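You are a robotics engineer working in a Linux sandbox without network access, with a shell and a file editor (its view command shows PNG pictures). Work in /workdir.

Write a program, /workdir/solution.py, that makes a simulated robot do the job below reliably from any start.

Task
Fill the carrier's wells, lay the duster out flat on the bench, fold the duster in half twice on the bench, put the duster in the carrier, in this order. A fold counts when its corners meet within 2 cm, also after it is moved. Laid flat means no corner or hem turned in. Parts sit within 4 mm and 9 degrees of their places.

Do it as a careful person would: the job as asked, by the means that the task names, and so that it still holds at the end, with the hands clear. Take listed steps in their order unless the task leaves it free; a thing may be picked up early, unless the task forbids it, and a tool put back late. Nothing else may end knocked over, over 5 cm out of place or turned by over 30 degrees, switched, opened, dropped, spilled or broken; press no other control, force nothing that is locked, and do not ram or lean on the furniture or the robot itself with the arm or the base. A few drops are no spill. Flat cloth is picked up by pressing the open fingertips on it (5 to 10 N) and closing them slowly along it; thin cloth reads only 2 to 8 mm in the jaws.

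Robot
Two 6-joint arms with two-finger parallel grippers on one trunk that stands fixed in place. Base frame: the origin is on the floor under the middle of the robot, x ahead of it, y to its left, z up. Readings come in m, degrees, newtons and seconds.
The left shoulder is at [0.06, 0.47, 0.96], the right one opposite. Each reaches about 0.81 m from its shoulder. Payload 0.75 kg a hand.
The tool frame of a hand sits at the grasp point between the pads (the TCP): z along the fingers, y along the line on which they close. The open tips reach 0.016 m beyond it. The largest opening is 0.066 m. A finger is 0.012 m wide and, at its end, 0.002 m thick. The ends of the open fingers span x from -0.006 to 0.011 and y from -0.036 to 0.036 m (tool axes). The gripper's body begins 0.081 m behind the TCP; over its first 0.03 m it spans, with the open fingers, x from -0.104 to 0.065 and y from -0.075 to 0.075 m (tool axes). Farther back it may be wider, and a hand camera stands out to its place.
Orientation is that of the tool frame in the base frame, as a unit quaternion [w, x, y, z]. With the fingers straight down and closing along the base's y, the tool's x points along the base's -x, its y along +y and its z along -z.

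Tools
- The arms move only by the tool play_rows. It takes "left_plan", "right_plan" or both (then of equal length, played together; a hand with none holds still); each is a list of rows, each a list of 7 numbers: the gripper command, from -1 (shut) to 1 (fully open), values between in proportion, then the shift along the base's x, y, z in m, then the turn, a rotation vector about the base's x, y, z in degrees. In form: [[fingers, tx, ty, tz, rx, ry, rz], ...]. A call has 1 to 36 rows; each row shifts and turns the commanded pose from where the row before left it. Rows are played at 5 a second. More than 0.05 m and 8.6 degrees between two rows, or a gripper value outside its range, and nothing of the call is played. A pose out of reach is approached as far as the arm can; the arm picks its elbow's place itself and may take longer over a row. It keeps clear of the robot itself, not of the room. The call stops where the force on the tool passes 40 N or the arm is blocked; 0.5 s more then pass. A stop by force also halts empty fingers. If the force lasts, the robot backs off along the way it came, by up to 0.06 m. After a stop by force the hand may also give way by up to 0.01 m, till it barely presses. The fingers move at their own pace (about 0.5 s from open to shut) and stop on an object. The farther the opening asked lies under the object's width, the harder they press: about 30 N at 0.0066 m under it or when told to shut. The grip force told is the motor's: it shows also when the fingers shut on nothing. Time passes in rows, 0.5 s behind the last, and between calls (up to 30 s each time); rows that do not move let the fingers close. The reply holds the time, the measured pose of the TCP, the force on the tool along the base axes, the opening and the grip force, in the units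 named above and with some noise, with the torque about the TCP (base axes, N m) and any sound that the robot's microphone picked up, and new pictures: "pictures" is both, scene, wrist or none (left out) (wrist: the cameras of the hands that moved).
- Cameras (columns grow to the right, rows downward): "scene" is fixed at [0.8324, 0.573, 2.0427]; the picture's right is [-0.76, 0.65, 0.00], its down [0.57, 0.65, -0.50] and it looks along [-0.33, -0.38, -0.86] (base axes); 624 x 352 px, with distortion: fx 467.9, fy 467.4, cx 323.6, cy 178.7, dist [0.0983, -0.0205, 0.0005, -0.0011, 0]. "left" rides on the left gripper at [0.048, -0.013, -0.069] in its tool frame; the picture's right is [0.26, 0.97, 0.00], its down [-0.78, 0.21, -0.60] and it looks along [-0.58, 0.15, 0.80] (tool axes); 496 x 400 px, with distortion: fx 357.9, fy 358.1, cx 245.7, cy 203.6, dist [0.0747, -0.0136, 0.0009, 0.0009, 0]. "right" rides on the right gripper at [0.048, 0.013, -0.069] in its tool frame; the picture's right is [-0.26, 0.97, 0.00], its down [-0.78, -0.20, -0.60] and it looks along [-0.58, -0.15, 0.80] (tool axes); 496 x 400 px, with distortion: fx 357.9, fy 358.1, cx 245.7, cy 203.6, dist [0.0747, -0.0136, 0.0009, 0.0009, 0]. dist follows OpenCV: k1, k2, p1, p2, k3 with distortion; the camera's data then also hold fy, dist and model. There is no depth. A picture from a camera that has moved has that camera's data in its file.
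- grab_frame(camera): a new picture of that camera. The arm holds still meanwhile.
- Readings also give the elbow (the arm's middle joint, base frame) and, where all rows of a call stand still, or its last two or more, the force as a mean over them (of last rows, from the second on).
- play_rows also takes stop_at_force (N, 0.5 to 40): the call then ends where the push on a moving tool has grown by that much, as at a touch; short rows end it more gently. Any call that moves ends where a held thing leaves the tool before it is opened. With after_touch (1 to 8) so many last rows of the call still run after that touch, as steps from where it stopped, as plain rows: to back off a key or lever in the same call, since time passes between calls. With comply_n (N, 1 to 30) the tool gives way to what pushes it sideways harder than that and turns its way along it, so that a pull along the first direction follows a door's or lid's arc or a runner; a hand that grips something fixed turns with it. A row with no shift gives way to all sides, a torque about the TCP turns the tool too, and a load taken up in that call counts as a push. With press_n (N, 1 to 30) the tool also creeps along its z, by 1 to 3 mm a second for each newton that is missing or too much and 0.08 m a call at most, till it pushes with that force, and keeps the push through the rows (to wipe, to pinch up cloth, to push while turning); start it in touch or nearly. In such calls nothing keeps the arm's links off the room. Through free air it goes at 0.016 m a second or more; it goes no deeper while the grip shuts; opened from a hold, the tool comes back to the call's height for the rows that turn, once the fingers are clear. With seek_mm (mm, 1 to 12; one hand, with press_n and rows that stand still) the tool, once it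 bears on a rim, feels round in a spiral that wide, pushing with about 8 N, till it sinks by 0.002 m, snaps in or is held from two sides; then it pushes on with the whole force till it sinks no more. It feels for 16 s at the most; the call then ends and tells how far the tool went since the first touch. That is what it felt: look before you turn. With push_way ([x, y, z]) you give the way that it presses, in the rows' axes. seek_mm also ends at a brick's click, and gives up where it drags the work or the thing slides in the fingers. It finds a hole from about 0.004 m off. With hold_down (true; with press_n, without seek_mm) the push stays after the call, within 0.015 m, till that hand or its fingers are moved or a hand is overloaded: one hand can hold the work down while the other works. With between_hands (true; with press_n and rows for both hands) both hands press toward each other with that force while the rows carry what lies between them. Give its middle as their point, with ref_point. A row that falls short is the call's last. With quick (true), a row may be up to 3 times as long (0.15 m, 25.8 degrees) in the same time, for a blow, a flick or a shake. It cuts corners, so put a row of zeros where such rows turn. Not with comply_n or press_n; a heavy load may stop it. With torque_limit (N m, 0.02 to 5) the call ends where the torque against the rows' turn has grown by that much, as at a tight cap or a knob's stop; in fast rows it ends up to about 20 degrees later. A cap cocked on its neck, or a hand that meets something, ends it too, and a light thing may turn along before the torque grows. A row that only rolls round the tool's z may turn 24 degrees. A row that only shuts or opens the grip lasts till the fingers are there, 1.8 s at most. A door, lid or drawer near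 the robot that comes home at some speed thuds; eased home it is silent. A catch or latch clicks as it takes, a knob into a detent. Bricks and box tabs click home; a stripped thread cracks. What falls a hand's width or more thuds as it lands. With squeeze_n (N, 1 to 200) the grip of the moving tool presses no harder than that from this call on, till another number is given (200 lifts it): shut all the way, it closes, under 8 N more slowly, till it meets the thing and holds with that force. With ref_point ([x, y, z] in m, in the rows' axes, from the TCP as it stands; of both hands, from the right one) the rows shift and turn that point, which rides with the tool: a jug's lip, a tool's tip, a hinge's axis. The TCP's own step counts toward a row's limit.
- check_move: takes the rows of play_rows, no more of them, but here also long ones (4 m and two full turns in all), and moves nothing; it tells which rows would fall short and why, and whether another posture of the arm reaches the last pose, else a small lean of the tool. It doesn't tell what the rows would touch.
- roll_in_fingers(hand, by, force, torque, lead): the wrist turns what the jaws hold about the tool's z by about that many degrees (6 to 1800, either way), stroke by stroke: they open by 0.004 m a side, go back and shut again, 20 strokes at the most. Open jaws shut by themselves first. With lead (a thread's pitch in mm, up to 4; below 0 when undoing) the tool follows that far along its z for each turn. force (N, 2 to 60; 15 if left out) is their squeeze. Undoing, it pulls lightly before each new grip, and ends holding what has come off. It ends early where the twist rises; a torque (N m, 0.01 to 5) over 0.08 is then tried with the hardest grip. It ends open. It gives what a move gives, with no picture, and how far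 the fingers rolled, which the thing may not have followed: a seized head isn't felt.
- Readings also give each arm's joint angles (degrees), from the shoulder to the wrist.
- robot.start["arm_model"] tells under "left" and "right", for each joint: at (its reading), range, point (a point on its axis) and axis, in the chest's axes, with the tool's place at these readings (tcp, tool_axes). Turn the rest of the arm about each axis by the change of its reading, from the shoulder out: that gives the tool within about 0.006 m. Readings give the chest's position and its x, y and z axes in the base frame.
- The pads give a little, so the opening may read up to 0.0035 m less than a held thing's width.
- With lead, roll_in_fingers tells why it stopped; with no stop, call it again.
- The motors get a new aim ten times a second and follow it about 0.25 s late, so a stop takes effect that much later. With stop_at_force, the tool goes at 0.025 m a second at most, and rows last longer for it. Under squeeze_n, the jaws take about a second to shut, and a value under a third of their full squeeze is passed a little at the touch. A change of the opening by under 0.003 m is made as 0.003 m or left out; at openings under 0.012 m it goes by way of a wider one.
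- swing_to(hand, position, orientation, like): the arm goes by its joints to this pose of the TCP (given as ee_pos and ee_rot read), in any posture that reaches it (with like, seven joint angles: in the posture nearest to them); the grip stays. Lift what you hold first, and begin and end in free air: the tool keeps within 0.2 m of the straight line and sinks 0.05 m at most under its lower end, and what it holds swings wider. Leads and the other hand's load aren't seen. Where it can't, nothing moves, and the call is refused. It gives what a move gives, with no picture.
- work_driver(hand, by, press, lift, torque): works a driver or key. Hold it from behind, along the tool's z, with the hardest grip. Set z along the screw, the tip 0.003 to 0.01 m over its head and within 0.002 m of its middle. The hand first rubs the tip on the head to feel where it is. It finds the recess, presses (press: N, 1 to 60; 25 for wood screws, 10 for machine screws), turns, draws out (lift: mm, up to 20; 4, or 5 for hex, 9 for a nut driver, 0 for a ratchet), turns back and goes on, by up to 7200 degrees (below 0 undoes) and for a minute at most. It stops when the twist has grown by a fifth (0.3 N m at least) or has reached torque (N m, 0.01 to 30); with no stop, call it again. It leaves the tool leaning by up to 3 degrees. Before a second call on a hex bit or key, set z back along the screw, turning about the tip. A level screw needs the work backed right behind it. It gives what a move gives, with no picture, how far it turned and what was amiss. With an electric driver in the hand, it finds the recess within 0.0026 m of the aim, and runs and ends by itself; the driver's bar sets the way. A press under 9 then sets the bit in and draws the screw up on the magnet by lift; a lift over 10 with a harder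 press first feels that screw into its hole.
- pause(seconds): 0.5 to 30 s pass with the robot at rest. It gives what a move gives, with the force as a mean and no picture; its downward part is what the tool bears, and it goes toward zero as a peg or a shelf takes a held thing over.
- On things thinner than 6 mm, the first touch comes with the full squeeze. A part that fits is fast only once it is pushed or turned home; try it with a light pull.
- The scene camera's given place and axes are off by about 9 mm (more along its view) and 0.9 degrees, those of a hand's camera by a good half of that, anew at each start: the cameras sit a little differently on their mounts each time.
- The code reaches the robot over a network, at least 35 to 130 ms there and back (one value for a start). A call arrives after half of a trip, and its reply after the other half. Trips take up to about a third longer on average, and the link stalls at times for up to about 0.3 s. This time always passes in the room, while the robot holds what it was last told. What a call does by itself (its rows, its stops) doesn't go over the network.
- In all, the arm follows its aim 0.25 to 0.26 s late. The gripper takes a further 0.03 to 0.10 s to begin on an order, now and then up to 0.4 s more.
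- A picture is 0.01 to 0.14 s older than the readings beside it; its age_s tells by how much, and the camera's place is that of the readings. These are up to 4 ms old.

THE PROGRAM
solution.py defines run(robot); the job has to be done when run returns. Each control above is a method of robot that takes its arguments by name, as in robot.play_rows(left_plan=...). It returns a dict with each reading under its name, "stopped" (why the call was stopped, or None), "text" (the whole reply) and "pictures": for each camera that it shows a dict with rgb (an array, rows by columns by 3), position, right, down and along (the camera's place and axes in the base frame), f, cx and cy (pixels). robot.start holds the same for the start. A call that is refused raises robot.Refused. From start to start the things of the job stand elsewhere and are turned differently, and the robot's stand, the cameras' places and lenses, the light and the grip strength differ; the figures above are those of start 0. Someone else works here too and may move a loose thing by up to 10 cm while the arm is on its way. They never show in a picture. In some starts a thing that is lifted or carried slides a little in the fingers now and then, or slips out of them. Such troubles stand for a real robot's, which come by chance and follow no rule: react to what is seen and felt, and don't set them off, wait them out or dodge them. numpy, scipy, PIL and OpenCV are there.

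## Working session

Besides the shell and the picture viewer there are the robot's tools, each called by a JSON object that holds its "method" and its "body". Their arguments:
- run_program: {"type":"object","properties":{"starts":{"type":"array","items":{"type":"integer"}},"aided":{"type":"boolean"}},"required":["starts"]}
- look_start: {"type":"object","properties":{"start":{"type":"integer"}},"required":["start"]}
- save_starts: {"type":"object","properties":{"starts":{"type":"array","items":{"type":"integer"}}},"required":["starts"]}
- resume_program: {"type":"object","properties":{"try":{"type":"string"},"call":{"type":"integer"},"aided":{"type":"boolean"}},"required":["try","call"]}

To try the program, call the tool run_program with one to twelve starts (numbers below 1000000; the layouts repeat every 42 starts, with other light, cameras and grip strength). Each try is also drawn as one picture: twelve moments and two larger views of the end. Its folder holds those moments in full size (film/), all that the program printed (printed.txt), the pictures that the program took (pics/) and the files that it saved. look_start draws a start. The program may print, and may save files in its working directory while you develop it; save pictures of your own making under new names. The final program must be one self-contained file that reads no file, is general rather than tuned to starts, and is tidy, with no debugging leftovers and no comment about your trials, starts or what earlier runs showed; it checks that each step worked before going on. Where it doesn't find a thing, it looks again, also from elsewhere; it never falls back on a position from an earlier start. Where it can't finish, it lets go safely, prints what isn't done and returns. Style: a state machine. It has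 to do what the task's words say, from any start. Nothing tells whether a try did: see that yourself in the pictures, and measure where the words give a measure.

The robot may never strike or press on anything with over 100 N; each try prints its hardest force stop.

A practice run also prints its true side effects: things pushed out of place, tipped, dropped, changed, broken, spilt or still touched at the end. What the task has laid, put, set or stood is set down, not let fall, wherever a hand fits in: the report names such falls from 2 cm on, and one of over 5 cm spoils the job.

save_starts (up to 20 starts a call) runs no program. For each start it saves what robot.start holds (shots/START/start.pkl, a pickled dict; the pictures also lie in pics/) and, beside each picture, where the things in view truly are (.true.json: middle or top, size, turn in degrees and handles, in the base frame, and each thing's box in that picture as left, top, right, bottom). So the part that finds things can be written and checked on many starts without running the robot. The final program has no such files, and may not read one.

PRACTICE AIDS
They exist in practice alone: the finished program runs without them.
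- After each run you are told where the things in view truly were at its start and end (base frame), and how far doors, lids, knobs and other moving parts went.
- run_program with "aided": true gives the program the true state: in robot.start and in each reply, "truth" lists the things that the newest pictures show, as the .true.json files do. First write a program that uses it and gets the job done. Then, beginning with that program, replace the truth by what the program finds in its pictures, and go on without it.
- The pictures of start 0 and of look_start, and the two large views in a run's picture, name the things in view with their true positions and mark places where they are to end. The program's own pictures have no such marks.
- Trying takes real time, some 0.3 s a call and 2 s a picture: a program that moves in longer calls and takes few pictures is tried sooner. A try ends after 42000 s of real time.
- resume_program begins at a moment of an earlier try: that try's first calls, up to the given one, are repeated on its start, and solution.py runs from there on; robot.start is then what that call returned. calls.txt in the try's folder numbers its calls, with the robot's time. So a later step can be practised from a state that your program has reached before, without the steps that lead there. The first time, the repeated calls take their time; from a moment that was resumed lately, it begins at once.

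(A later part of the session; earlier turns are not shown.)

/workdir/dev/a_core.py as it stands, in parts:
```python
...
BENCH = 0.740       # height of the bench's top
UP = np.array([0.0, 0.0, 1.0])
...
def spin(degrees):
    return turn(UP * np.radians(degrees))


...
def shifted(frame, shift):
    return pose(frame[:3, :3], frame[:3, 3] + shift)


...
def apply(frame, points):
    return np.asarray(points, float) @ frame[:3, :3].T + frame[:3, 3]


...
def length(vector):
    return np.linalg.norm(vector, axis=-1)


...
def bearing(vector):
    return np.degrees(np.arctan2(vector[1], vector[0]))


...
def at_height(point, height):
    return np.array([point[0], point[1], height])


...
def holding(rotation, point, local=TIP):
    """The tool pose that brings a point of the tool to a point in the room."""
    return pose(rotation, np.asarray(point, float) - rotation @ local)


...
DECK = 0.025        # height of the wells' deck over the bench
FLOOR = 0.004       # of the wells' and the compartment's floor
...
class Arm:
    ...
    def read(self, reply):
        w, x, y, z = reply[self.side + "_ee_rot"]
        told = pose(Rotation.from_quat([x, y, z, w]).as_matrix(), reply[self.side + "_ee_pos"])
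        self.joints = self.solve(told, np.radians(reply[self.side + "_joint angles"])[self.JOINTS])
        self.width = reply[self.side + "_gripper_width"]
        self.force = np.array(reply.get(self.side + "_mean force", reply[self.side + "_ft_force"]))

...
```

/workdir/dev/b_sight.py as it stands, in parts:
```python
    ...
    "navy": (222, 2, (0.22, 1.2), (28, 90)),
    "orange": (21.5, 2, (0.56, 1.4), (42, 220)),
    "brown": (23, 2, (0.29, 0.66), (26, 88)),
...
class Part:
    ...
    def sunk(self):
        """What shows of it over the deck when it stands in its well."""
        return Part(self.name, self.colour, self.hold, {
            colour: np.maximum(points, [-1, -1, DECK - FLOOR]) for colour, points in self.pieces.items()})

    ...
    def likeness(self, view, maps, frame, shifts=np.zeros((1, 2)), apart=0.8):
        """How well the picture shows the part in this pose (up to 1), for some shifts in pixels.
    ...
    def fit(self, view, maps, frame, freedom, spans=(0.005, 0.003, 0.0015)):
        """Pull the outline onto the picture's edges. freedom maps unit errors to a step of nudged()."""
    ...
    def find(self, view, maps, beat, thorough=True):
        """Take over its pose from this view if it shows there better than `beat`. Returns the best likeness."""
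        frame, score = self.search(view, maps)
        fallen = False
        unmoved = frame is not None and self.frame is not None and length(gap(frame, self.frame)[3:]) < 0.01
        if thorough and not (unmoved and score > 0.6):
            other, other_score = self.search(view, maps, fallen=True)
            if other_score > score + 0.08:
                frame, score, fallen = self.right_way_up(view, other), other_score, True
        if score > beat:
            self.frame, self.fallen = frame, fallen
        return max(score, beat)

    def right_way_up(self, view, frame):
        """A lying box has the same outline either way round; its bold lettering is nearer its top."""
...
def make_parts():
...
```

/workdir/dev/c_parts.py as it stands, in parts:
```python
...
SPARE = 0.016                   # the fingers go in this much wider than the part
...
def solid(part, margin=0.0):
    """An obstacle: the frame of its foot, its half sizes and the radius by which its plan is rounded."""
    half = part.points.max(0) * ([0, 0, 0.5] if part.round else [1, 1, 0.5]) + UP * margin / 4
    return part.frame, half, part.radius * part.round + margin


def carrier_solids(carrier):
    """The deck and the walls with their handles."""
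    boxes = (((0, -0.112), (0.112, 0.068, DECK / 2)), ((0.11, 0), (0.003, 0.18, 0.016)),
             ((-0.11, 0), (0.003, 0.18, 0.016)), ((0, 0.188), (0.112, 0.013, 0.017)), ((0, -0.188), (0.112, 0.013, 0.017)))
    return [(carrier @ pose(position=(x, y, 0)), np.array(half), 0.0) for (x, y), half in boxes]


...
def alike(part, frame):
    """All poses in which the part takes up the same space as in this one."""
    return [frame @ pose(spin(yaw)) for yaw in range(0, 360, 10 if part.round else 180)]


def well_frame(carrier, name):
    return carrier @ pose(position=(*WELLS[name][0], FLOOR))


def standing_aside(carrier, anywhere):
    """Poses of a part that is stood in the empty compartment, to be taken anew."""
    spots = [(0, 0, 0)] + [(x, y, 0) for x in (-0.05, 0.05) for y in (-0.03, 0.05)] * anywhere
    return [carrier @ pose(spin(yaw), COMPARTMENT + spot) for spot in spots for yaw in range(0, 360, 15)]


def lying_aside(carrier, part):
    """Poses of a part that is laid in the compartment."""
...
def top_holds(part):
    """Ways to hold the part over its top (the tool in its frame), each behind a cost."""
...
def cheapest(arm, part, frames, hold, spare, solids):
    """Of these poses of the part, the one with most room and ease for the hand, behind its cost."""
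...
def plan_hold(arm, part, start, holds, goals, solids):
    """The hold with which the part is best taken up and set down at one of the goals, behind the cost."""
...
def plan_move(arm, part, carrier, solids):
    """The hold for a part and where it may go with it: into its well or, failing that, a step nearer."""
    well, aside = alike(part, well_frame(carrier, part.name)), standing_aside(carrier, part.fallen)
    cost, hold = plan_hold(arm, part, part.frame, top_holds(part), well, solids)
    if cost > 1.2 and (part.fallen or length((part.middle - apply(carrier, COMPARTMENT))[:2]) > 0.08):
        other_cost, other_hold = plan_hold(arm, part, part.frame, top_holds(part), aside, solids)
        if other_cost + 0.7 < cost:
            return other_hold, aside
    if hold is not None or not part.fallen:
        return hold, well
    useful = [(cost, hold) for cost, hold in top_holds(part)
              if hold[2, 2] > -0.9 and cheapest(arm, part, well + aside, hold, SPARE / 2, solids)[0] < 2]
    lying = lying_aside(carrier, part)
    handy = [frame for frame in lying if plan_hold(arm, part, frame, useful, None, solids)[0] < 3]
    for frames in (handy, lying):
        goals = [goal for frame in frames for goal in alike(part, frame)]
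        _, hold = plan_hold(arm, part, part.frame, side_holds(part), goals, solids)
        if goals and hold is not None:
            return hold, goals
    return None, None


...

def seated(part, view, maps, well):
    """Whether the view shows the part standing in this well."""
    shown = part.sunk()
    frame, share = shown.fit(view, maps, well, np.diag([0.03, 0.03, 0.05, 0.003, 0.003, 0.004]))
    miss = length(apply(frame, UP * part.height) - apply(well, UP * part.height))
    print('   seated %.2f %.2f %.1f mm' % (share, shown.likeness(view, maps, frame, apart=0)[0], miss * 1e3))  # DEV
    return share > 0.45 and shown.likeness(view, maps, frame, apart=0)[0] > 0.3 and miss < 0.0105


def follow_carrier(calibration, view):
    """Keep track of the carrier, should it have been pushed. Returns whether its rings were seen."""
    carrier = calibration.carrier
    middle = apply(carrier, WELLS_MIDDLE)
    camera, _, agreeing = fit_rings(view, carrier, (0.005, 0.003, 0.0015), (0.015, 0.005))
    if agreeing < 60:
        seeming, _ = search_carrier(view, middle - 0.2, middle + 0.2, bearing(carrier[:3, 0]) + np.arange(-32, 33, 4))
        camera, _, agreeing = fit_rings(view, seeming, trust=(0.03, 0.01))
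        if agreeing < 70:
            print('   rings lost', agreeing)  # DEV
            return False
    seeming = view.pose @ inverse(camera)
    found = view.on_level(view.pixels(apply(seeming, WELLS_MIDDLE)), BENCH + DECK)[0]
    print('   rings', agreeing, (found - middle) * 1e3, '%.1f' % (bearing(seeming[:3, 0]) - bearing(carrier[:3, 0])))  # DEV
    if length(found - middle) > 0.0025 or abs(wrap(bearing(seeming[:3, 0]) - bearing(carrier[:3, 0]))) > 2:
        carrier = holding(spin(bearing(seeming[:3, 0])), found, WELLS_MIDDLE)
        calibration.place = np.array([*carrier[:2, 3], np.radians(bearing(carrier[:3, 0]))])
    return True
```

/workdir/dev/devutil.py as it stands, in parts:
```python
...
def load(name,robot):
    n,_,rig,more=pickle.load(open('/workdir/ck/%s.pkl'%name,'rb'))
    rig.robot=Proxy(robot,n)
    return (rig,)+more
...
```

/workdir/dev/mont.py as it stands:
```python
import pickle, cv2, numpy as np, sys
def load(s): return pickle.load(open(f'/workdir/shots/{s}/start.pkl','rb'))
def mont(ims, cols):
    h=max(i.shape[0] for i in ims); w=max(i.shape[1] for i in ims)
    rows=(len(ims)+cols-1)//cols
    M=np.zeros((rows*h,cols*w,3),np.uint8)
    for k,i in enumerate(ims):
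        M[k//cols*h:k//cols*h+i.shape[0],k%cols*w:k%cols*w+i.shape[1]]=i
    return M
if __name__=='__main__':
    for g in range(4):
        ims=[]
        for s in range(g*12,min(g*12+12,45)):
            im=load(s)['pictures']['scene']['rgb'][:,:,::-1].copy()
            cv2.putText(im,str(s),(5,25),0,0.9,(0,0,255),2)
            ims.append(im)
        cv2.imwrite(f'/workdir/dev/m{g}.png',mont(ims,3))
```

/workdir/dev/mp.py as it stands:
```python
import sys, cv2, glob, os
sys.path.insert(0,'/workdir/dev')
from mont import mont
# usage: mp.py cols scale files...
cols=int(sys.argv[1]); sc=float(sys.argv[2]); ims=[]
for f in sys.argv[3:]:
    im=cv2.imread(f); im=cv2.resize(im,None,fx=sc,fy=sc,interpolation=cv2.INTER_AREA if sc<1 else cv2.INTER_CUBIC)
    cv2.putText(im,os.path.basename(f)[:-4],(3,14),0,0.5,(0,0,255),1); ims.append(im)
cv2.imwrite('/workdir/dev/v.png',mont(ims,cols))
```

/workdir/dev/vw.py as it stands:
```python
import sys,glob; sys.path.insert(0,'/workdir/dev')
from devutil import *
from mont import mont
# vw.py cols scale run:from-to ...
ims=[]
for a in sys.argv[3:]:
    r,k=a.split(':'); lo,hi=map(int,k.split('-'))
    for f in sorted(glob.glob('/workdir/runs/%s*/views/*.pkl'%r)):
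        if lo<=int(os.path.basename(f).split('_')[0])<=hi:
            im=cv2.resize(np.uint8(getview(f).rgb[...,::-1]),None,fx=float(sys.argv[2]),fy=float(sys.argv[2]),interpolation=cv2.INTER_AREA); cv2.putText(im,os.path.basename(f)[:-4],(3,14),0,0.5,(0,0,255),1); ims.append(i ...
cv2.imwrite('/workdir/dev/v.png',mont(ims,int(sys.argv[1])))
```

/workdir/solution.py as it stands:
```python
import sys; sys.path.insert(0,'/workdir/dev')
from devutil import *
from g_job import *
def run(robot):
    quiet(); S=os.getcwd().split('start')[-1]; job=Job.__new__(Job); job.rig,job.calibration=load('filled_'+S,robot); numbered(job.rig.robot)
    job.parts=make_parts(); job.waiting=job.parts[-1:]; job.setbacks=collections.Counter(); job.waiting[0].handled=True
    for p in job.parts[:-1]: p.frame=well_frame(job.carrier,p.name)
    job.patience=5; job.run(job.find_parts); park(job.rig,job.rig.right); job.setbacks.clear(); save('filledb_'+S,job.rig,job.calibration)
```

View /workdir/dev/v.png

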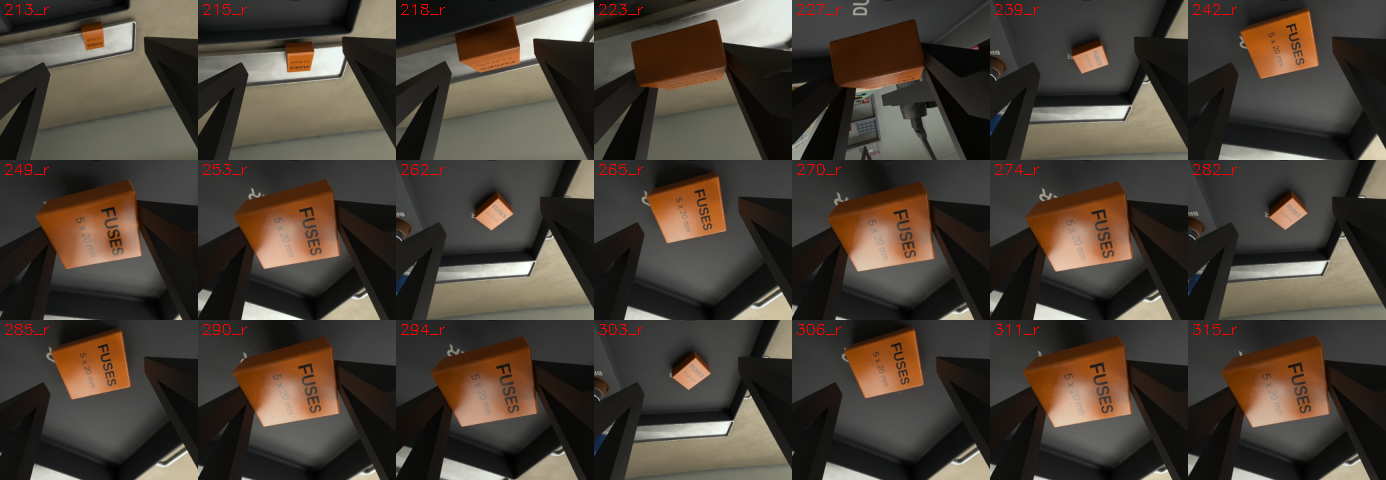

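```bash
cd /workdir && python3 - <<'E'
s=open('dev/c_parts.py').read()
a=s.index('    lying = lying_aside(carrier, part)'); b=s.index('        _, hold = plan_hold(arm, part, part.frame, side_holds')
s=s[:a]+'''    lying = [(plan_hold(arm, part, frame, useful, None, solids)[0], frame) for frame in lying_aside(carrier, part)]
    for limit in min(cost for cost, _ in lying) + np.array([0.3, 1.0, np.inf]):
        goals = [goal for cost, frame in lying if cost <= limit for goal in alike(part, frame)]
'''+s[b:]
s=s.replace("if goals and hold is not None","if hold is not None")
open('dev/c_parts.py','w').write(s)
s=open('dev/b_sight.py').read()
s=s.replace('''        if score > beat:
            self.frame, self.fallen = frame, fallen
''','''        if score > beat:
            sight = view.eye - apply(frame, UP * self.height / 2)
            sunken = max(0.0, BENCH + FLOOR - apply(frame, self.points)[:, 2].min()) * fallen
            self.frame, self.fallen = shifted(frame, sight / sight[2] * sunken), fallen
''')
open('dev/b_sight.py','w').write(s)
E
cat > dev/t37.py <<'E'
import sys; sys.path.insert(0,'/workdir/dev')
from devutil import *
from c_parts import *
for S in ('0','13'):
  n,_,rig,(cal,)=pickle.load(open('/workdir/ck/filled_%s.pkl'%S,'rb')); C=cal.carrier; arm=rig.right
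  parts=make_parts()
  for p in parts: p.frame=well_frame(C,p.name)
  part=parts[-1]; solids=carrier_solids(C)+[solid(o,0.0015) for o in parts[:-1]]
  G=alike(part,part.frame)+standing_aside(C,True)
  useful=[(c+cheapest(arm,part,G,h,SPARE/2,solids)[0],h) for c,h in top_holds(part) if h[2,2]>-0.9]; useful=[u for u in useful if u[0]<9]
  print([(round(c,1),round(np.degrees(np.arcsin(-h[2,0])))) for c,h in useful])
  print(sorted((round(plan_hold(arm,part,f,useful,None,solids)[0],2),round(bearing(f[:3,2])),round(f[2,0])) for f in lying_aside(C,part))[:12])
E
python3 dev/t37.py | sed 's/np.float64//g'
```

```text
[((0.6), -32), ((1.1), -32), ((0.6), -32), ((1.1), -32), ((0.5), 32), ((1.0), 32), ((0.5), 32), ((1.0), 32), ((0.9), -40), ((1.4), -40), ((0.9), -40), ((1.4), -40), ((0.8), 40), ((1.3), 40), ((0.8), 40), ((1.3), 40), ((1.2), -48), ((1.7), -48), ((1.2), -48), ((1.7), -48), ((1.0), 48), ((1.5), 48), ((1.0), 48), ((1.5), 48), ((1.4), -56), ((1.9), -56), ((1.4), -56), ((1.9), -56), ((1.2), 56), ((1.7), 56), ((1.2), 56), ((1.7), 56)]
[((1.2), -80, 0), ((1.24), 160, 0), ((1.24), 180, 0), ((1.3), -60, 0), ((1.41), -40, 0), ((1.44), 120, 0), ((1.47), 140, 0), ((1.52), -100, 0), ((1.59), 180, 0), ((1.67), -120, 0), ((1.71), -160, 0), ((1.72), -160, 0)]
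[((0.6), -32), ((1.1), -32), ((0.6), -32), ((1.1), -32), ((0.6), 32), ((1.1), 32), ((0.6), 32), ((1.1), 32), ((0.7), -40), ((1.2), -40), ((0.7), -40), ((1.2), -40), ((0.8), 40), ((1.3), 40), ((0.8), 40), ((1.3), 40), ((0.9), -48), ((1.4), -48), ((0.9), -48), ((1.4), -48), ((1.0), 48), ((1.5), 48), ((1.0), 48), ((1.5), 48), ((1.2), -56), ((1.8), -56), ((1.2), -56), ((1.8), -56), ((1.2), 56), ((1.7), 56), ((1.2), 56), ((1.7), 56)]
[((1.06), -100, 0), ((1.16), -80, 0), ((1.16), 140, 0), ((1.23), -20, 0), ((1.23), 120, 0), ((1.25), -60, 0), ((1.31), 0, 0), ((1.32), 160, 0), ((1.33), 100, 0), ((1.36), -40, 0), ((1.42), 80, 0), ((1.43), 80, 0)]
```

{"method": "resume_program", "body": {"try": "065_start0", "call": 211, "aided": true}}

```text
start 0: the program ran to its end; ended at 474 s after 89 calls; force stops 0; side effects: none; picture: runs/069_start0/film.png
truly, at the start (base frame, m): screen spray middle [0.606, -0.273, 0.796], turned -85.0 degrees; contact cleaner middle [0.595, -0.143, 0.791], turned -85.0 degrees; dusting brush middle [0.585, -0.019, 0.784], turned -85.0 degrees; heat paste middle [0.612, -0.338, 0.767], turned -85.0 degrees; solder dispenser middle [0.601, -0.208, 0.775], turned -85.0 degrees; fuse pack middle [0.59, -0.079, 0.77], turned -85.0 degrees; duster middle [0.475, 0.264, 0.761], its own corners [[0.448, 0.268, 0.741], [0.4, 0.195, 0.761], [0.602, 0.248, 0.741], [0.502, 0.373, 0.742]], 24% lying open; bench top [0.594, -0.098, 0.74], turned -85.0 degrees; carrier top [0.409, -0.129, 0.744], turned -85.0 degrees; folded blue t-shirt middle [0.522, -0.591, 0.769], turned -84.0 degrees; folded blue t-shirt middle [0.529, -0.597, 0.749], turned -87.0 degrees
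truly, at the end (base frame, m): screen spray middle [0.495, -0.266, 0.796], turned -140.0 degrees; contact cleaner middle [0.5, -0.329, 0.791], turned -100.0 degrees; dusting brush middle [0.426, -0.272, 0.784], turned -49.0 degrees; heat paste middle [0.433, -0.335, 0.767], turned -52.0 degrees; solder dispenser middle [0.356, -0.279, 0.775], turned -80.0 degrees; fuse pack middle [0.362, -0.341, 0.77], turned -85.0 degrees; duster middle [0.475, 0.264, 0.761], its own corners [[0.448, 0.268, 0.741], [0.4, 0.195, 0.761], [0.602, 0.248, 0.741], [0.502, 0.373, 0.742]], 24% lying open; bench top [0.594, -0.098, 0.74], turned -85.0 degrees; carrier top [0.409, -0.128, 0.744], turned -85.0 degrees; blue plug middle [0.261, 0.661, 0.746], turned -85.0 degrees; folded blue t-shirt middle [0.522, -0.591, 0.769], turned -84.0 degrees; blue lead middle [0.391, 0.671, 0.743]; folded blue t-shirt middle [0.529, -0.597, 0.749], turned -87.0 degrees; white plug middle [0.253, 0.716, 0.746], turned -85.0 degrees; white lead middle [0.387, 0.726, 0.743]; blue plug middle [0.522, 0.683, 0.746], turned -85.0 degrees
300 CHECKPOINT filledb_0 try 069_start0 call 300
```

```bash
cd /workdir && cut -c1-130 runs/069*/log.txt | head -30; python3 dev/vw.py 7 0.4 069_start0:0-400
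```

```text
215 fuse pack score 0.76 [ 0.5387 -0.0794  0.7674] [ 0.9666  0.0624 -0.2485] True
218    near 0.98 [ 1.8756 -0.8589  3.3269]
223    in hand 1.00 [ 0.2 -1.   0.5  0.5 -0.  -0. ] 0.0411
227    in hand 1.00 [ 0.3 -0.1  0.1  0.1 -0.   0.1] 0.0411
233    down [0.9026 0.4424 3.2476]
237 fuse pack score 0.59 [ 0.3946 -0.1321  0.7554] [ 0.9997  0.022  -0.0059] True
240    near 1.00 [ 1.2175  1.9683 -1.1908]
245    in hand 1.00 [-0.5 -1.8 -1.1 -1.6 -0.2 -3.4] 0.0513
249    in hand 1.00 [-0.4 -0.1 -0.1  0.   0.1 -0.1] 0.0513
252    down [0.167  0.6571 1.117 ]
256 fuse pack score 0.41 [ 0.3523 -0.0848  0.756 ] [ 0.7515 -0.6592  0.025 ] True
259    near 1.00 [1.5447 1.9694 0.4618]
265    in hand 0.93 [-0.4 -1.2 -0.4 -1.2 -0.2 -1.2] 0.0418
269    in hand 0.93 [-0.2  0.7  0.2  1.7  0.1  1.4] 0.0418
272    down [-0.8073  1.1874  1.2634]
276 fuse pack score 0.93 [ 0.4517 -0.076   0.7423] [-0.0007  0.      1.    ] False
279    near 0.98 [-0.4418 -0.0031  2.343 ]
286    in hand 1.00 [-0.2  0.1  0.5 -1.9 -0.   0.1] 0.0411
290    in hand 0.93 [ 0.  -1.6 -0.6  0.3  0.6 -1.3] 0.0411
295    down [ 1.7604  1.4646 -0.313 ]
299    rings 67 [0.9506 0.3789 0.    ] 0.3
299    seated 0.88 0.96 9.8 mm
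300 CHECKPOINT filledb_0 300
```

View /workdir/dev/v.png

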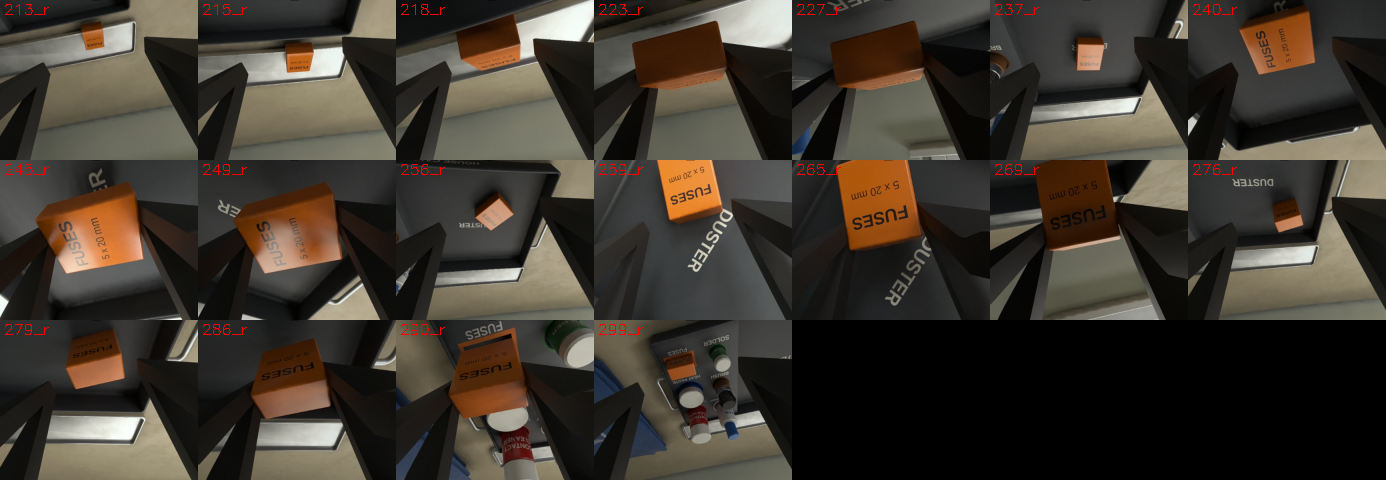

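```bash
cd /workdir && sed -i 's/"orange": (21.5, 2, (0.56, 1.4)/"orange": (21.5, 2, (0.48, 1.4)/' dev/b_sight.py && python3 - <<'E'
s=open('/workdir/dev/c_parts.py').read()
a=s.index('def seated'); b=s.index('def follow_carrier')
s=s[:a]+'''def seated(part, view, maps, well):
    """Whether the view shows the part standing in this well, rather than on its rim."""
    scores = []
    for shown, frame in ((part.sunk(), well), (part, shifted(well, UP * (DECK - FLOOR)))):
        frame, share = shown.fit(view, maps, frame, np.diag([0.02, 0.02, 0.03, 0.002, 0.002, 0.001]))
        scores.append(share * shown.likeness(view, maps, frame, apart=0)[0])
        if length((apply(frame, UP * part.height) - well[:3, 3])[:2]) > 0.008:
            scores[-1] = 0.0
    print('   seated', np.round(scores, 2))  # DEV
    return scores[0] > max(0.3, scores[1] - 0.05)


'''+s[b:]
open('/workdir/dev/c_parts.py','w').write(s)
E
for r in 027 036 056 057; do echo "#### $r"; tail -n +3 runs/${r}_start1/solution.py; done; python3 dev/mp.py 4 0.7 runs/027_start1/top_{a,b,0,1,lay*}.png runs/036_start1/top_f*.png runs/056_start1/top_[0-9a-z].png 2>/dev/null; ls runs/0{27,36,56}_start1/*.png | tr '\n' ' '
```

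```text
#### 027
def run(robot):
    quiet()
    rig,cal=load('two_1',robot); L=rig.left; R=rig.right; C=cal.carrier; yaw=bearing(C[:3,0])
    lift2(rig)
    two(rig,[W(C,-0.02,0.32,0.37)],yaw+90,0.2,yaw-110,yaw+110)
    span=tauten(rig)-0.004; corners(rig,'hang')
    lay(rig,C,span,0.2,[-0.19,-0.19],[0.36,0.27],-110,110); corners(rig,'over edge')
    lay(rig,C,span,0.2,[-0.08,0.03,0.12,0.18],[0.26,0.19,0.09,0.02],-125,125); corners(rig,'laid'); st(rig,L,'L'); st(rig,R,'R')
    release(rig,L,R); park(rig,R)
    o,c=snap(rig,L,'1',W(C,0.05,0.35)); save('lay1_1',rig,cal,o)
#### 036
def run(robot):
    quiet()
    rig,cal,o=load('lay1_1',robot); L=rig.left; R=rig.right; C=cal.carrier; yaw=bearing(C[:3,0])
    print('span',L.span,L.wrist)
    nl,nr,fl,fr=square(o,C)
    take(rig,R,nr,unit(fl-nr),'r'); take(rig,L,nl,unit(fr-nl),'l'); corners(rig,'held'); print('anchors',length(L.anchor-R.anchor))
    lay(rig,C,0.25,0.21,[-0.08,-0.05],[0.15,0.36],-70,70)
    span=tauten(rig)-0.004; save('hang_1',rig,cal,span)
    lay(rig,C,span,0.21,[-0.19,-0.19],[0.36,0.28],-90,90); corners(rig,'over edge')
    lay(rig,C,span,0.21,[-0.08,0.03,0.11],[0.27,0.22,0.16],-90,90); corners(rig,'half'); st(rig,L,'L'); st(rig,R,'R')
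    lay(rig,C,span,0.21,[0.09,0.02],[0.13,0.11],-70,70); corners(rig,'back'); rig.look(L); rig.look(R)
    lay(rig,C,span,0.21,[-0.04],[0.06],-55,55); corners(rig,'back'); rig.look(L); rig.look(R)
    lay(rig,C,span,0.21,[-0.07],[0.018],-50,50,speed=0.1); corners(rig,'down'); rig.look(L); rig.look(R); st(rig,L,'L'); st(rig,R,'R')
    release(rig,L,R); park(rig,R)
    o,c=snap(rig,L,'1',W(C,0.0,0.35)); print(c[0]-c[3],c[1]-c[2]); save('fold1b_1',rig,cal,o)
#### 056
def run(robot):
    quiet()
    rig,cal,o=load('fold1b_1',robot); L=rig.left; R=rig.right; C=cal.carrier; yaw=bearing(C[:3,0])
    nl,nr,fl,fr=square(o,C); b=unit(nl+fl-nr-fr); a=np.cross(b,UP); ya=bearing(a)
    d,f=0.028,0.42
    p=hem(rig,L,nl+(fl-nl)*0.5,-b); edge_pinch(rig,L,p,-b,d,tip=4); T=L.tool
    rig.move({L:[shifted(T,UP*0.02+b*0.02),shifted(T,UP*0.012+b*0.09)]},speed=0.08); rig.set_grip(L,0.03); rig.move({L:clear_of_bench(L)})
    o,c=snap(rig,L,'1',o.middle+b*0.06); nl,nr,fl,fr=square(o,C)
    for p,u in ((nr,unit(a+b)),(nl,unit(a-b))):
        pat(rig,L,p+u*0.022,bearing(u)); corners(rig,'patted')
    save('strip_1',rig,cal,o)
    p=hem(rig,L,nr+(fr-nr)*f,b); e=nl+(fl-nl)*f
    edge_pinch(rig,L,p,b,d,tip=4); y=yaw_of(L); print(L.stretch(L.tool),L.tool[:3,2])
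    S=length(p-e); b=unit(p-e)
    P=lambda s,z,lean:holding(hand(y,lean,bearing(-b)),e+b*s+UP*z)
    rig.move({L:[P(S-d+0.01,0.025,0),P(S+0.06,0.05,-12)]},speed=0.08); st(rig,L,'dragged'); corners(rig); shot(rig,L,'a'); e=e+b*0.08
    H=0.08
    rig.move({L:[P(S-0.05,0.06,-35),P(S-0.09,H,-50),P(S-0.17,H,-45)]},speed=0.1); corners(rig,'rolled'); shot(rig,L,'b')
    rig.move({L:[P(0.08,H*0.8,-35),P(0.035,0.045,-30)]},speed=0.1); c,_=corners(rig,'over'); shot(rig,L,'c')
    s=((c[0]+c[3])/2-[0.003,0.006,0]-e)@b; print('lower end',s)
    T=P(s+0.008,0.018,-30); print(L.stretch(T)); rig.move({L:T},speed=0.08); corners(rig,'down'); st(rig,L,'down')
    rig.set_grip(L,0.02); corners(rig,'open'); shot(rig,L,'d')
    rig.move({L:[P(s-0.02,0.04,-30),P(s-0.02,0.1,-10)]},speed=0.08); c,_=corners(rig,'away'); print(pairs(c))
    pat(rig,L,c[3]+unit(a+b)*0.022,bearing(a+b))
    o,c=snap(rig,L,'2',e+b*0.08); print(pairs(c)); park(rig,L); save('packet_1',rig,cal,o)
#### 057
def run(robot):
    quiet(); v=variant()
    rig,cal,o=load('packet_1',robot); L=rig.left; R=rig.right; C=cal.carrier; yaw=bearing(C[:3,0])
    nl,nr,fl,fr=square(o,C); a=unit(fr-nr); b=np.cross(UP,a)
    f,H=((0.5,0.09),(0.4,0.21))[v]
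    p=hem(rig,R,nr+(fr-nr)*f,b); y=crease_grip(rig,R,p,b,48); y+=yaw-bearing(a); x=(f-0.5)*0.165
    P=lambda yy,z,lean:holding(hand(y,lean,yaw+90),W(C,x,yy,z))
    rig.move({R:shifted(R.tool,UP*0.04-b*0.04)},speed=0.08); st(rig,R,'lifted'); corners(rig); shot(rig,R,'a')
    rig.move({R:[P(0.2,H,48),P(0.04 if v else 0.0,H,40)]},speed=0.1); corners(rig,'over'); shot(rig,R,'b')
    e=-0.085+0.012
    rig.move({R:[P(e+0.03,0.06,25),P(e+0.005,0.035,12),P(e,0.018,10)]},speed=0.08); corners(rig,'down'); st(rig,R,'down')
    rig.set_grip(R,0.03); shot(rig,R,'d'); rig.move({R:P(e-0.01,0.15,5)},speed=0.1)
    o,c=snap(rig,R,'2',W(C,0,0)); print(pairs(c))
runs/027_start1/film.png runs/027_start1/top_1.png runs/036_start1/film.png runs/036_start1/top_1.png runs/036_start1/top_l0.png runs/036_start1/top_r0.png runs/036_start1/top_r1.png runs/056_start1/film.png runs/056_start1/ga.png runs/056_start1/gb.png runs/056_start1/gc.png runs/056_start1/gd.png runs/056_start1/top_1.png runs/056_start1/top_2.png 
```

```bash
cd /workdir && f=$(grep -l "save('two_1'" runs/0*/solution.py | tail -1); echo $f; tail -n +3 $f; d=$(dirname $f); ls $d/*.png; grep -E 'own' $d/log.txt runs/027_start1/log.txt runs/036_start1/log.txt runs/056_start1/log.txt | cut -d: -f2- | cut -c1-150; python3 dev/mp.py 4 0.75 $d/top_*.png runs/027_start1/top_1.png runs/036_start1/top_1.png runs/056_start1/top_[12].png runs/056_start1/g[bcd].png
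```

```text
runs/026_start1/solution.py
def run(robot):
    quiet()
    rig,cal=load('cal_1',robot); L=rig.left; R=rig.right; C=cal.carrier; yaw=bearing(C[:3,0])
    o,c=snap(rig,L,'0',W(C,0.08,0.4))
    t=min(o.tips(),key=lambda t:length(t[0]-c[2]))
    take(rig,L,t[0],t[1],'a')
    end=W(C,0.04,0.2,0.014); b=R.toward(end)+15
    go(rig,{L:[(end+way(b)*0.07+way(b-90)*0.04+UP*0.015,b+20),(end,b)]},speed=0.12)
    release(rig,L)
    o,c=snap(rig,L,'1',W(C,0.08,0.35))
    tr=min(o.tips(),key=lambda t:length(t[0]-c[2])); tl=min(o.tips(),key=lambda t:length(t[0]-c[3]))
    take(rig,L,tl[0],tl[1],'l'); take(rig,R,tr[0],tr[1],'r',keep=True)
    save('two_1',rig,cal)
    lift2(rig)
    two(rig,[W(C,0,0.33,0.36)],yaw+90,0.22,yaw-110,yaw+110); corners(rig,'hang')
    for k in range(14):
        rig.move({L:shifted(L.tool,way(yaw+90)*0.01)},speed=0.05)
        print('%.3f'%length(L.tip-R.tip),L.force,R.force,L.width,R.width,L.tip,R.tip,rig.reply['stopped'])
        if min(L.width,R.width)<0.0012: break
        if k in (3,7,11): corners(rig)
runs/026_start1/film.png
runs/026_start1/top_0.png
runs/026_start1/top_1.png
runs/026_start1/top_a0.png
runs/026_start1/top_l0.png
runs/026_start1/top_r0.png
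runs/026_start1/top_r1.png
0 area 0.0261 #35 open 0.24 top 0.809 own [[0.484, 0.178, 0.741], [0.426, 0.112, 0.761], [0.634, 0.136, 0.741], [0.552, 0.273, 0.742]] {}
1 area 0.0374 #51 open 0.34 top 0.799 own [[0.482, 0.179, 0.741], [0.402, 0.143, 0.76], [0.438, -0.023, 0.741], [0.648, 0.139, 0.742]] {}
hang #79 open 0.2 top 1.116 own [[0.421, 0.262, 0.814], [0.309, -0.017, 0.818], [0.412, -0.021, 1.095], [0.423, 0.251, 1.099]] {}
 #84 open 0.13 top 1.115 own [[0.458, 0.275, 0.817], [0.343, -0.007, 0.81], [0.412, -0.021, 1.095], [0.425, 0.29, 1.1]] {}
 #89 open 0.13 top 1.114 own [[0.458, 0.291, 0.818], [0.332, 0.013, 0.809], [0.404, -0.014, 1.096], [0.429, 0.301, 1.09]] {}
 #94 open 0.1 top 1.115 own [[0.455, 0.312, 0.819], [0.352, 0.025, 0.802], [0.387, -0.003, 1.098], [0.425, 0.315, 1.091]] {}
hang #85 open 0.13 top 1.126 own [[0.434, 0.293, 0.828], [0.321, 0.006, 0.822], [0.388, -0.018, 1.108], [0.413, 0.297, 1.103]] {}
over edge #87 open 0.11 top 1.024 own [[0.248, 0.28, 0.716], [0.173, -0.021, 0.71], [0.22, -0.04, 1.023], [0.237, 0.274, 0.992]] {}
laid #89 open 0.9 top 0.761 own [[0.294, 0.296, 0.741], [0.268, -0.04, 0.741], [0.599, -0.051, 0.752], [0.609, 0.239, 0.741]] {}
1 area 0.1084 #99 open 0.96 top 0.751 own [[0.294, 0.296, 0.741], [0.269, -0.04, 0.741], [0.597, -0.064, 0.741], [0.62, 0.254, 0.741]] {}
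held #124 open 0.9 top 0.784 own [[0.277, 0.279, 0.773], [0.27, -0.032, 0.784], [0.578, -0.068, 0.744], [0.598, 0.256, 0.741]] {}
over edge #130 open 0.13 top 1.031 own [[0.234, 0.31, 1.029], [0.199, -0.019, 1.016], [0.187, -0.006, 0.716], [0.256, 0.305, 0.727]] {}
half #132 open 0.62 top 0.901 own [[0.533, 0.291, 0.899], [0.499, -0.035, 0.886], [0.308, -0.028, 0.747], [0.328, 0.298, 0.753]] {}
back #134 open 0.54 top 0.861 own [[0.441, 0.293, 0.86], [0.396, -0.026, 0.849], [0.307, -0.028, 0.746], [0.328, 0.298, 0.753]] {}
back #138 open 0.5 top 0.818 own [[0.368, 0.292, 0.81], [0.336, -0.019, 0.813], [0.305, -0.029, 0.747], [0.328, 0.297, 0.753]] {}
down #142 open 0.49 top 0.767 own [[0.338, 0.297, 0.766], [0.301, -0.014, 0.76], [0.3, -0.028, 0.746], [0.329, 0.297, 0.753]] {}
1 area 0.0568 #154 open 0.51 top 0.761 own [[0.33, 0.295, 0.755], [0.297, -0.025, 0.753], [0.294, -0.029, 0.747], [0.329, 0.298, 0.752]] {}
  down: inner at 0.0282 z 0.7433 [-6.39  3.11 10.76]
1 area 0.0564 #171 open 0.5 top 0.761 own [[0.339, 0.377, 0.754], [0.297, 0.057, 0.752], [0.294, 0.053, 0.747], [0.341, 0.381, 0.748]] {}
patted #176 open 0.51 top 0.755 own [[0.34, 0.377, 0.754], [0.295, 0.057, 0.744], [0.291, 0.052, 0.743], [0.341, 0.381, 0.748]] {}
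patted #181 open 0.51 top 0.755 own [[0.338, 0.379, 0.746], [0.295, 0.057, 0.744], [0.291, 0.052, 0.743], [0.34, 0.381, 0.741]] {}
  down: inner at 0.0275 z 0.7415 [-3.61  5.01  6.39]
 #190 open 0.48 top 0.794 own [[0.328, 0.309, 0.746], [0.288, -0.016, 0.763], [0.289, -0.02, 0.752], [0.329, 0.311, 0.741]] {}
rolled #193 open 0.34 top 0.837 own [[0.328, 0.308, 0.746], [0.361, 0.177, 0.781], [0.316, 0.147, 0.832], [0.329, 0.309, 0.741]] {}
over #196 open 0.26 top 0.798 own [[0.328, 0.308, 0.746], [0.344, 0.297, 0.755], [0.353, 0.286, 0.761], [0.329, 0.31, 0.741]] {}
down #199 open 0.25 top 0.768 own [[0.328, 0.309, 0.743], [0.329, 0.317, 0.748], [0.344, 0.311, 0.749], [0.329, 0.31, 0.741]] {}
down #199 t=333.4 tip [0.3928 0.2839 0.7579] F [ 0.9 -0.9  1.6] w 0.0031 None
open #201 open 0.26 top 0.765 own [[0.328, 0.309, 0.743], [0.329, 0.317, 0.745], [0.339, 0.311, 0.747], [0.329, 0.31, 0.741]] {}
away #204 open 0.26 top 0.763 own [[0.328, 0.309, 0.743], [0.327, 0.317, 0.744], [0.332, 0.311, 0.751], [0.329, 0.31, 0.741]] {}
2 area 0.0293 #211 open 0.26 top 0.763 own [[0.328, 0.309, 0.743], [0.327, 0.317, 0.744], [0.331, 0.312, 0.748], [0.329, 0.31, 0.741]] {}
```

View /workdir/dev/v.png

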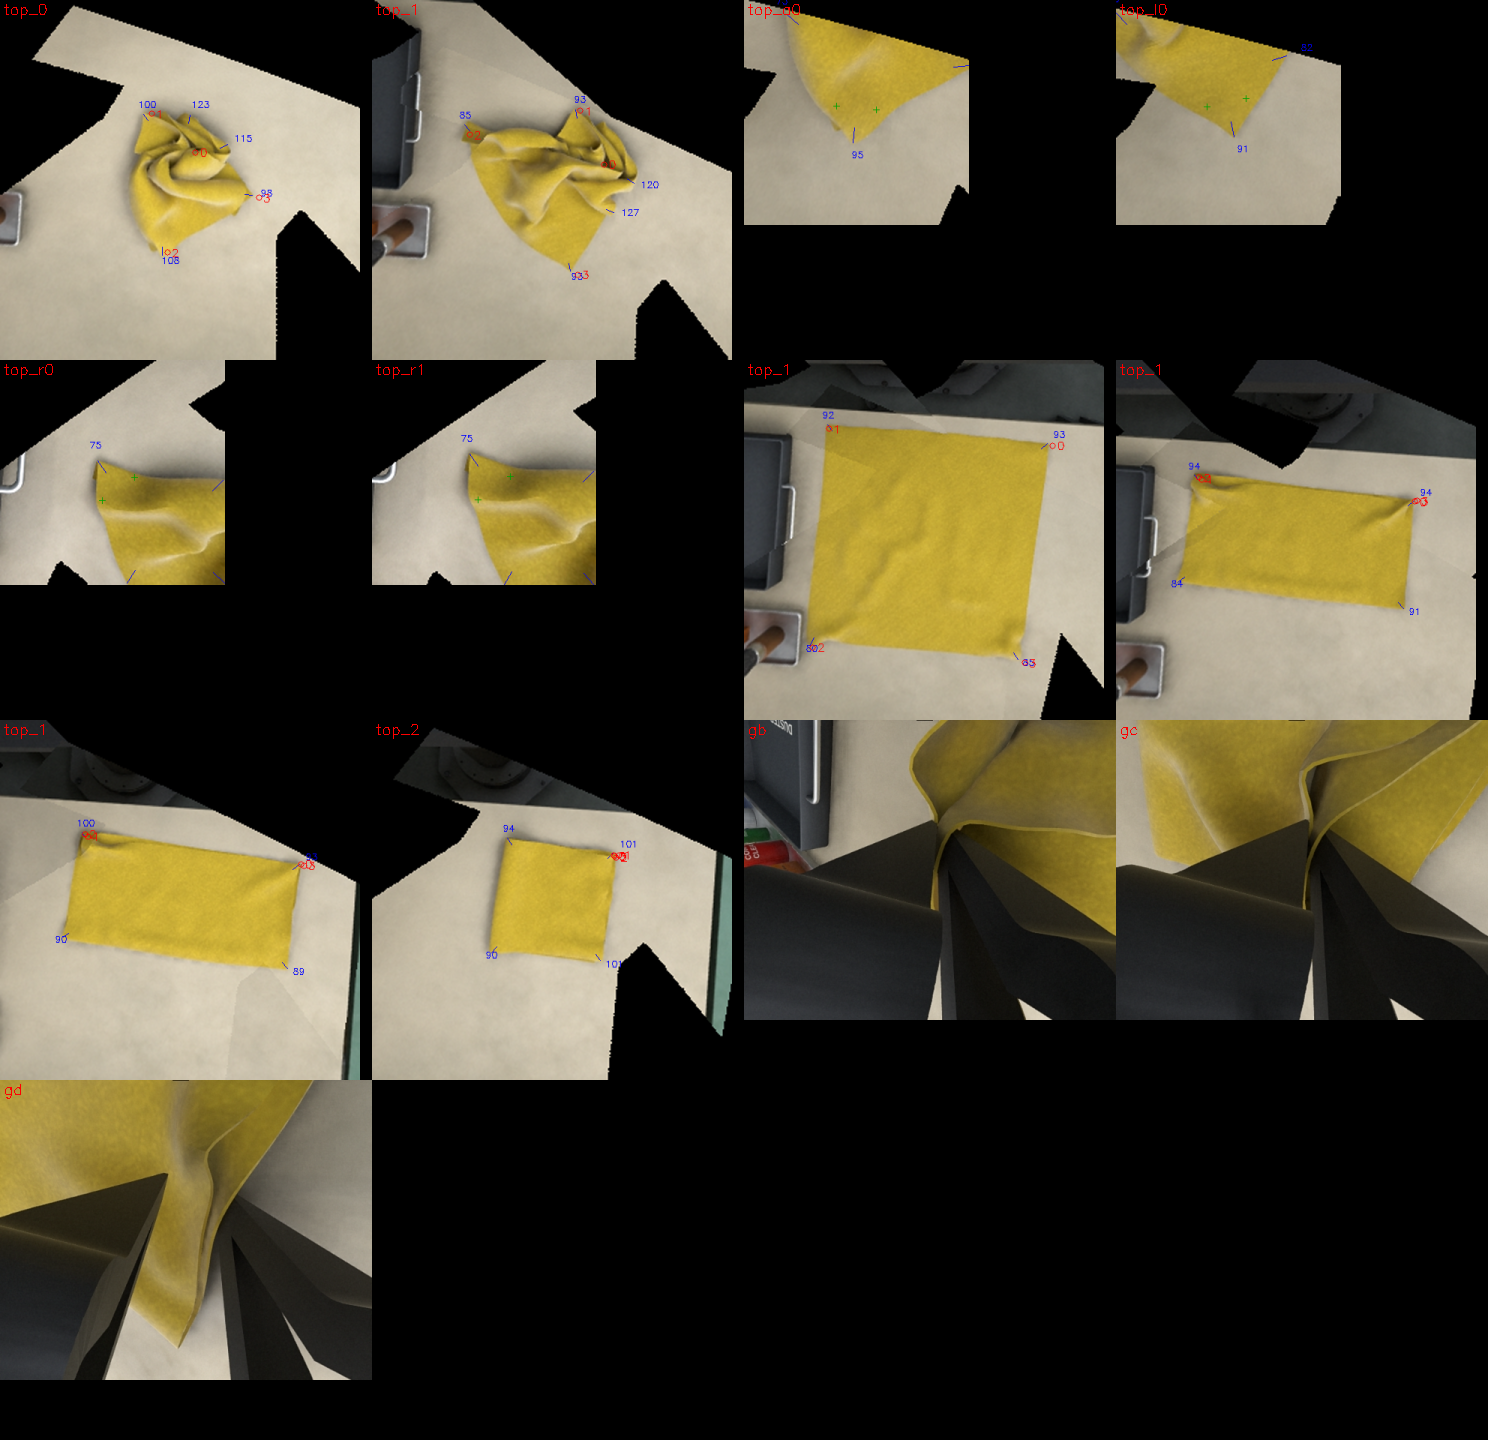

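```bash
cd /workdir && cat > dev/t38.py <<'E'
import sys,glob,json; sys.path.insert(0,'/workdir/dev')
from devutil import *
out={}
for S in range(42):
    t={}
    for f in glob.glob('/workdir/shots/%d/**/*.true.json'%S,recursive=True):
        d=json.load(open(f)); d=d if isinstance(d,list) else d.get('things',d)
        for x in d: t[x['name']]=x
    c=t.get('carrier')
    if c is None: print(S,'none',end='; '); continue
    p=c.get('top',c.get('centre')); yaw=[v for k,v in c.items() if 'turn' in k or 'yaw' in k][0]+90
    C=holding(spin(yaw),at_height(p,BENCH),np.array([0,0.065,0])); out[S]=C
    q=apply(C,(0.18,0.065+0.19,0)); e=apply(C,(-0.15,0.065+0.5,0))
    print('%d:(%.3f %.3f %+d) r%.2f e%.2f'%(S,p[0],p[1],yaw,length(q[:2]-[0.06,-0.47]),e[0]),end='; ')
pickle.dump(out,open('/workdir/ck/layouts.pkl','wb'))
n,_,rig,_=pickle.load(open('/workdir/ck/filled_13.pkl','rb')); print(np.degrees(rig.left.limits).round())
E
python3 dev/t38.py
```

```text
0:(0.409 -0.129 +5) r0.75 e0.22; 1:(0.389 -0.210 -3) r0.68 e0.27; 2:(0.392 -0.229 -5) r0.67 e0.29; 3:(0.347 -0.264 -5) r0.61 e0.24; 4:(0.382 -0.161 -3) r0.71 e0.26; 5:(0.362 -0.169 -7) r0.69 e0.27; 6:(0.398 -0.181 -4) r0.71 e0.28; 7:(0.397 -0.207 -3) r0.69 e0.27; 8:(0.387 -0.119 -3) r0.74 e0.26; 9:(0.353 -0.231 -4) r0.64 e0.24; 10:(0.346 -0.259 -6) r0.62 e0.25; 11:(0.379 -0.198 -4) r0.68 e0.26; 12:(0.354 -0.156 -4) r0.69 e0.24; 13:(0.395 -0.292 +2) r0.63 e0.23; 14:(0.395 -0.208 +6) r0.68 e0.19; 15:(0.347 -0.189 -5) r0.66 e0.24; 16:(0.366 -0.186 -4) r0.68 e0.25; 17:(0.425 -0.270 +5) r0.67 e0.23; 18:(0.380 -0.199 +1) r0.68 e0.22; 19:(0.386 -0.218 -6) r0.67 e0.29; 20:(0.400 -0.148 +6) r0.73 e0.20; 21:(0.380 -0.115 -3) r0.74 e0.26; 22:(0.404 -0.266 +1) r0.65 e0.25; 23:(0.391 -0.150 -3) r0.72 e0.27; 24:(0.409 -0.187 +2) r0.71 e0.24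; 25:(0.383 -0.230 +3) r0.66 e0.21; 26:(0.420 -0.266 +2) r0.67 e0.25; 27:(0.395 -0.203 -1) r0.69 e0.25; 28:(0.405 -0.204 +0) r0.70 e0.26; 29:(0.403 -0.198 +2) r0.70 e0.24; 30:(0.414 -0.193 +3) r0.71 e0.24; 31:(0.371 -0.159 -1) r0.70 e0.23; 32:(0.399 -0.129 -4) r0.74 e0.28; 33:(0.409 -0.261 +3) r0.66 e0.23; 34:(0.427 -0.288 +2) r0.66 e0.26; 35:(0.381 -0.211 -6) r0.67 e0.28; 36:(0.385 -0.217 +3) r0.67 e0.21; 37:(0.421 -0.279 +3) r0.66 e0.25; 38:(0.382 -0.254 -6) r0.65 e0.29; 39:(0.367 -0.167 -3) r0.69 e0.24; 40:(0.404 -0.243 +4) r0.67 e0.22; 41:(0.427 -0.267 +3) r0.67 e0.25; [[-175.  175.]
 [-104.   70.]
 [   2.  178.]
 [-175.  175.]
 [-105.  126.]
 [-175.  175.]]
```

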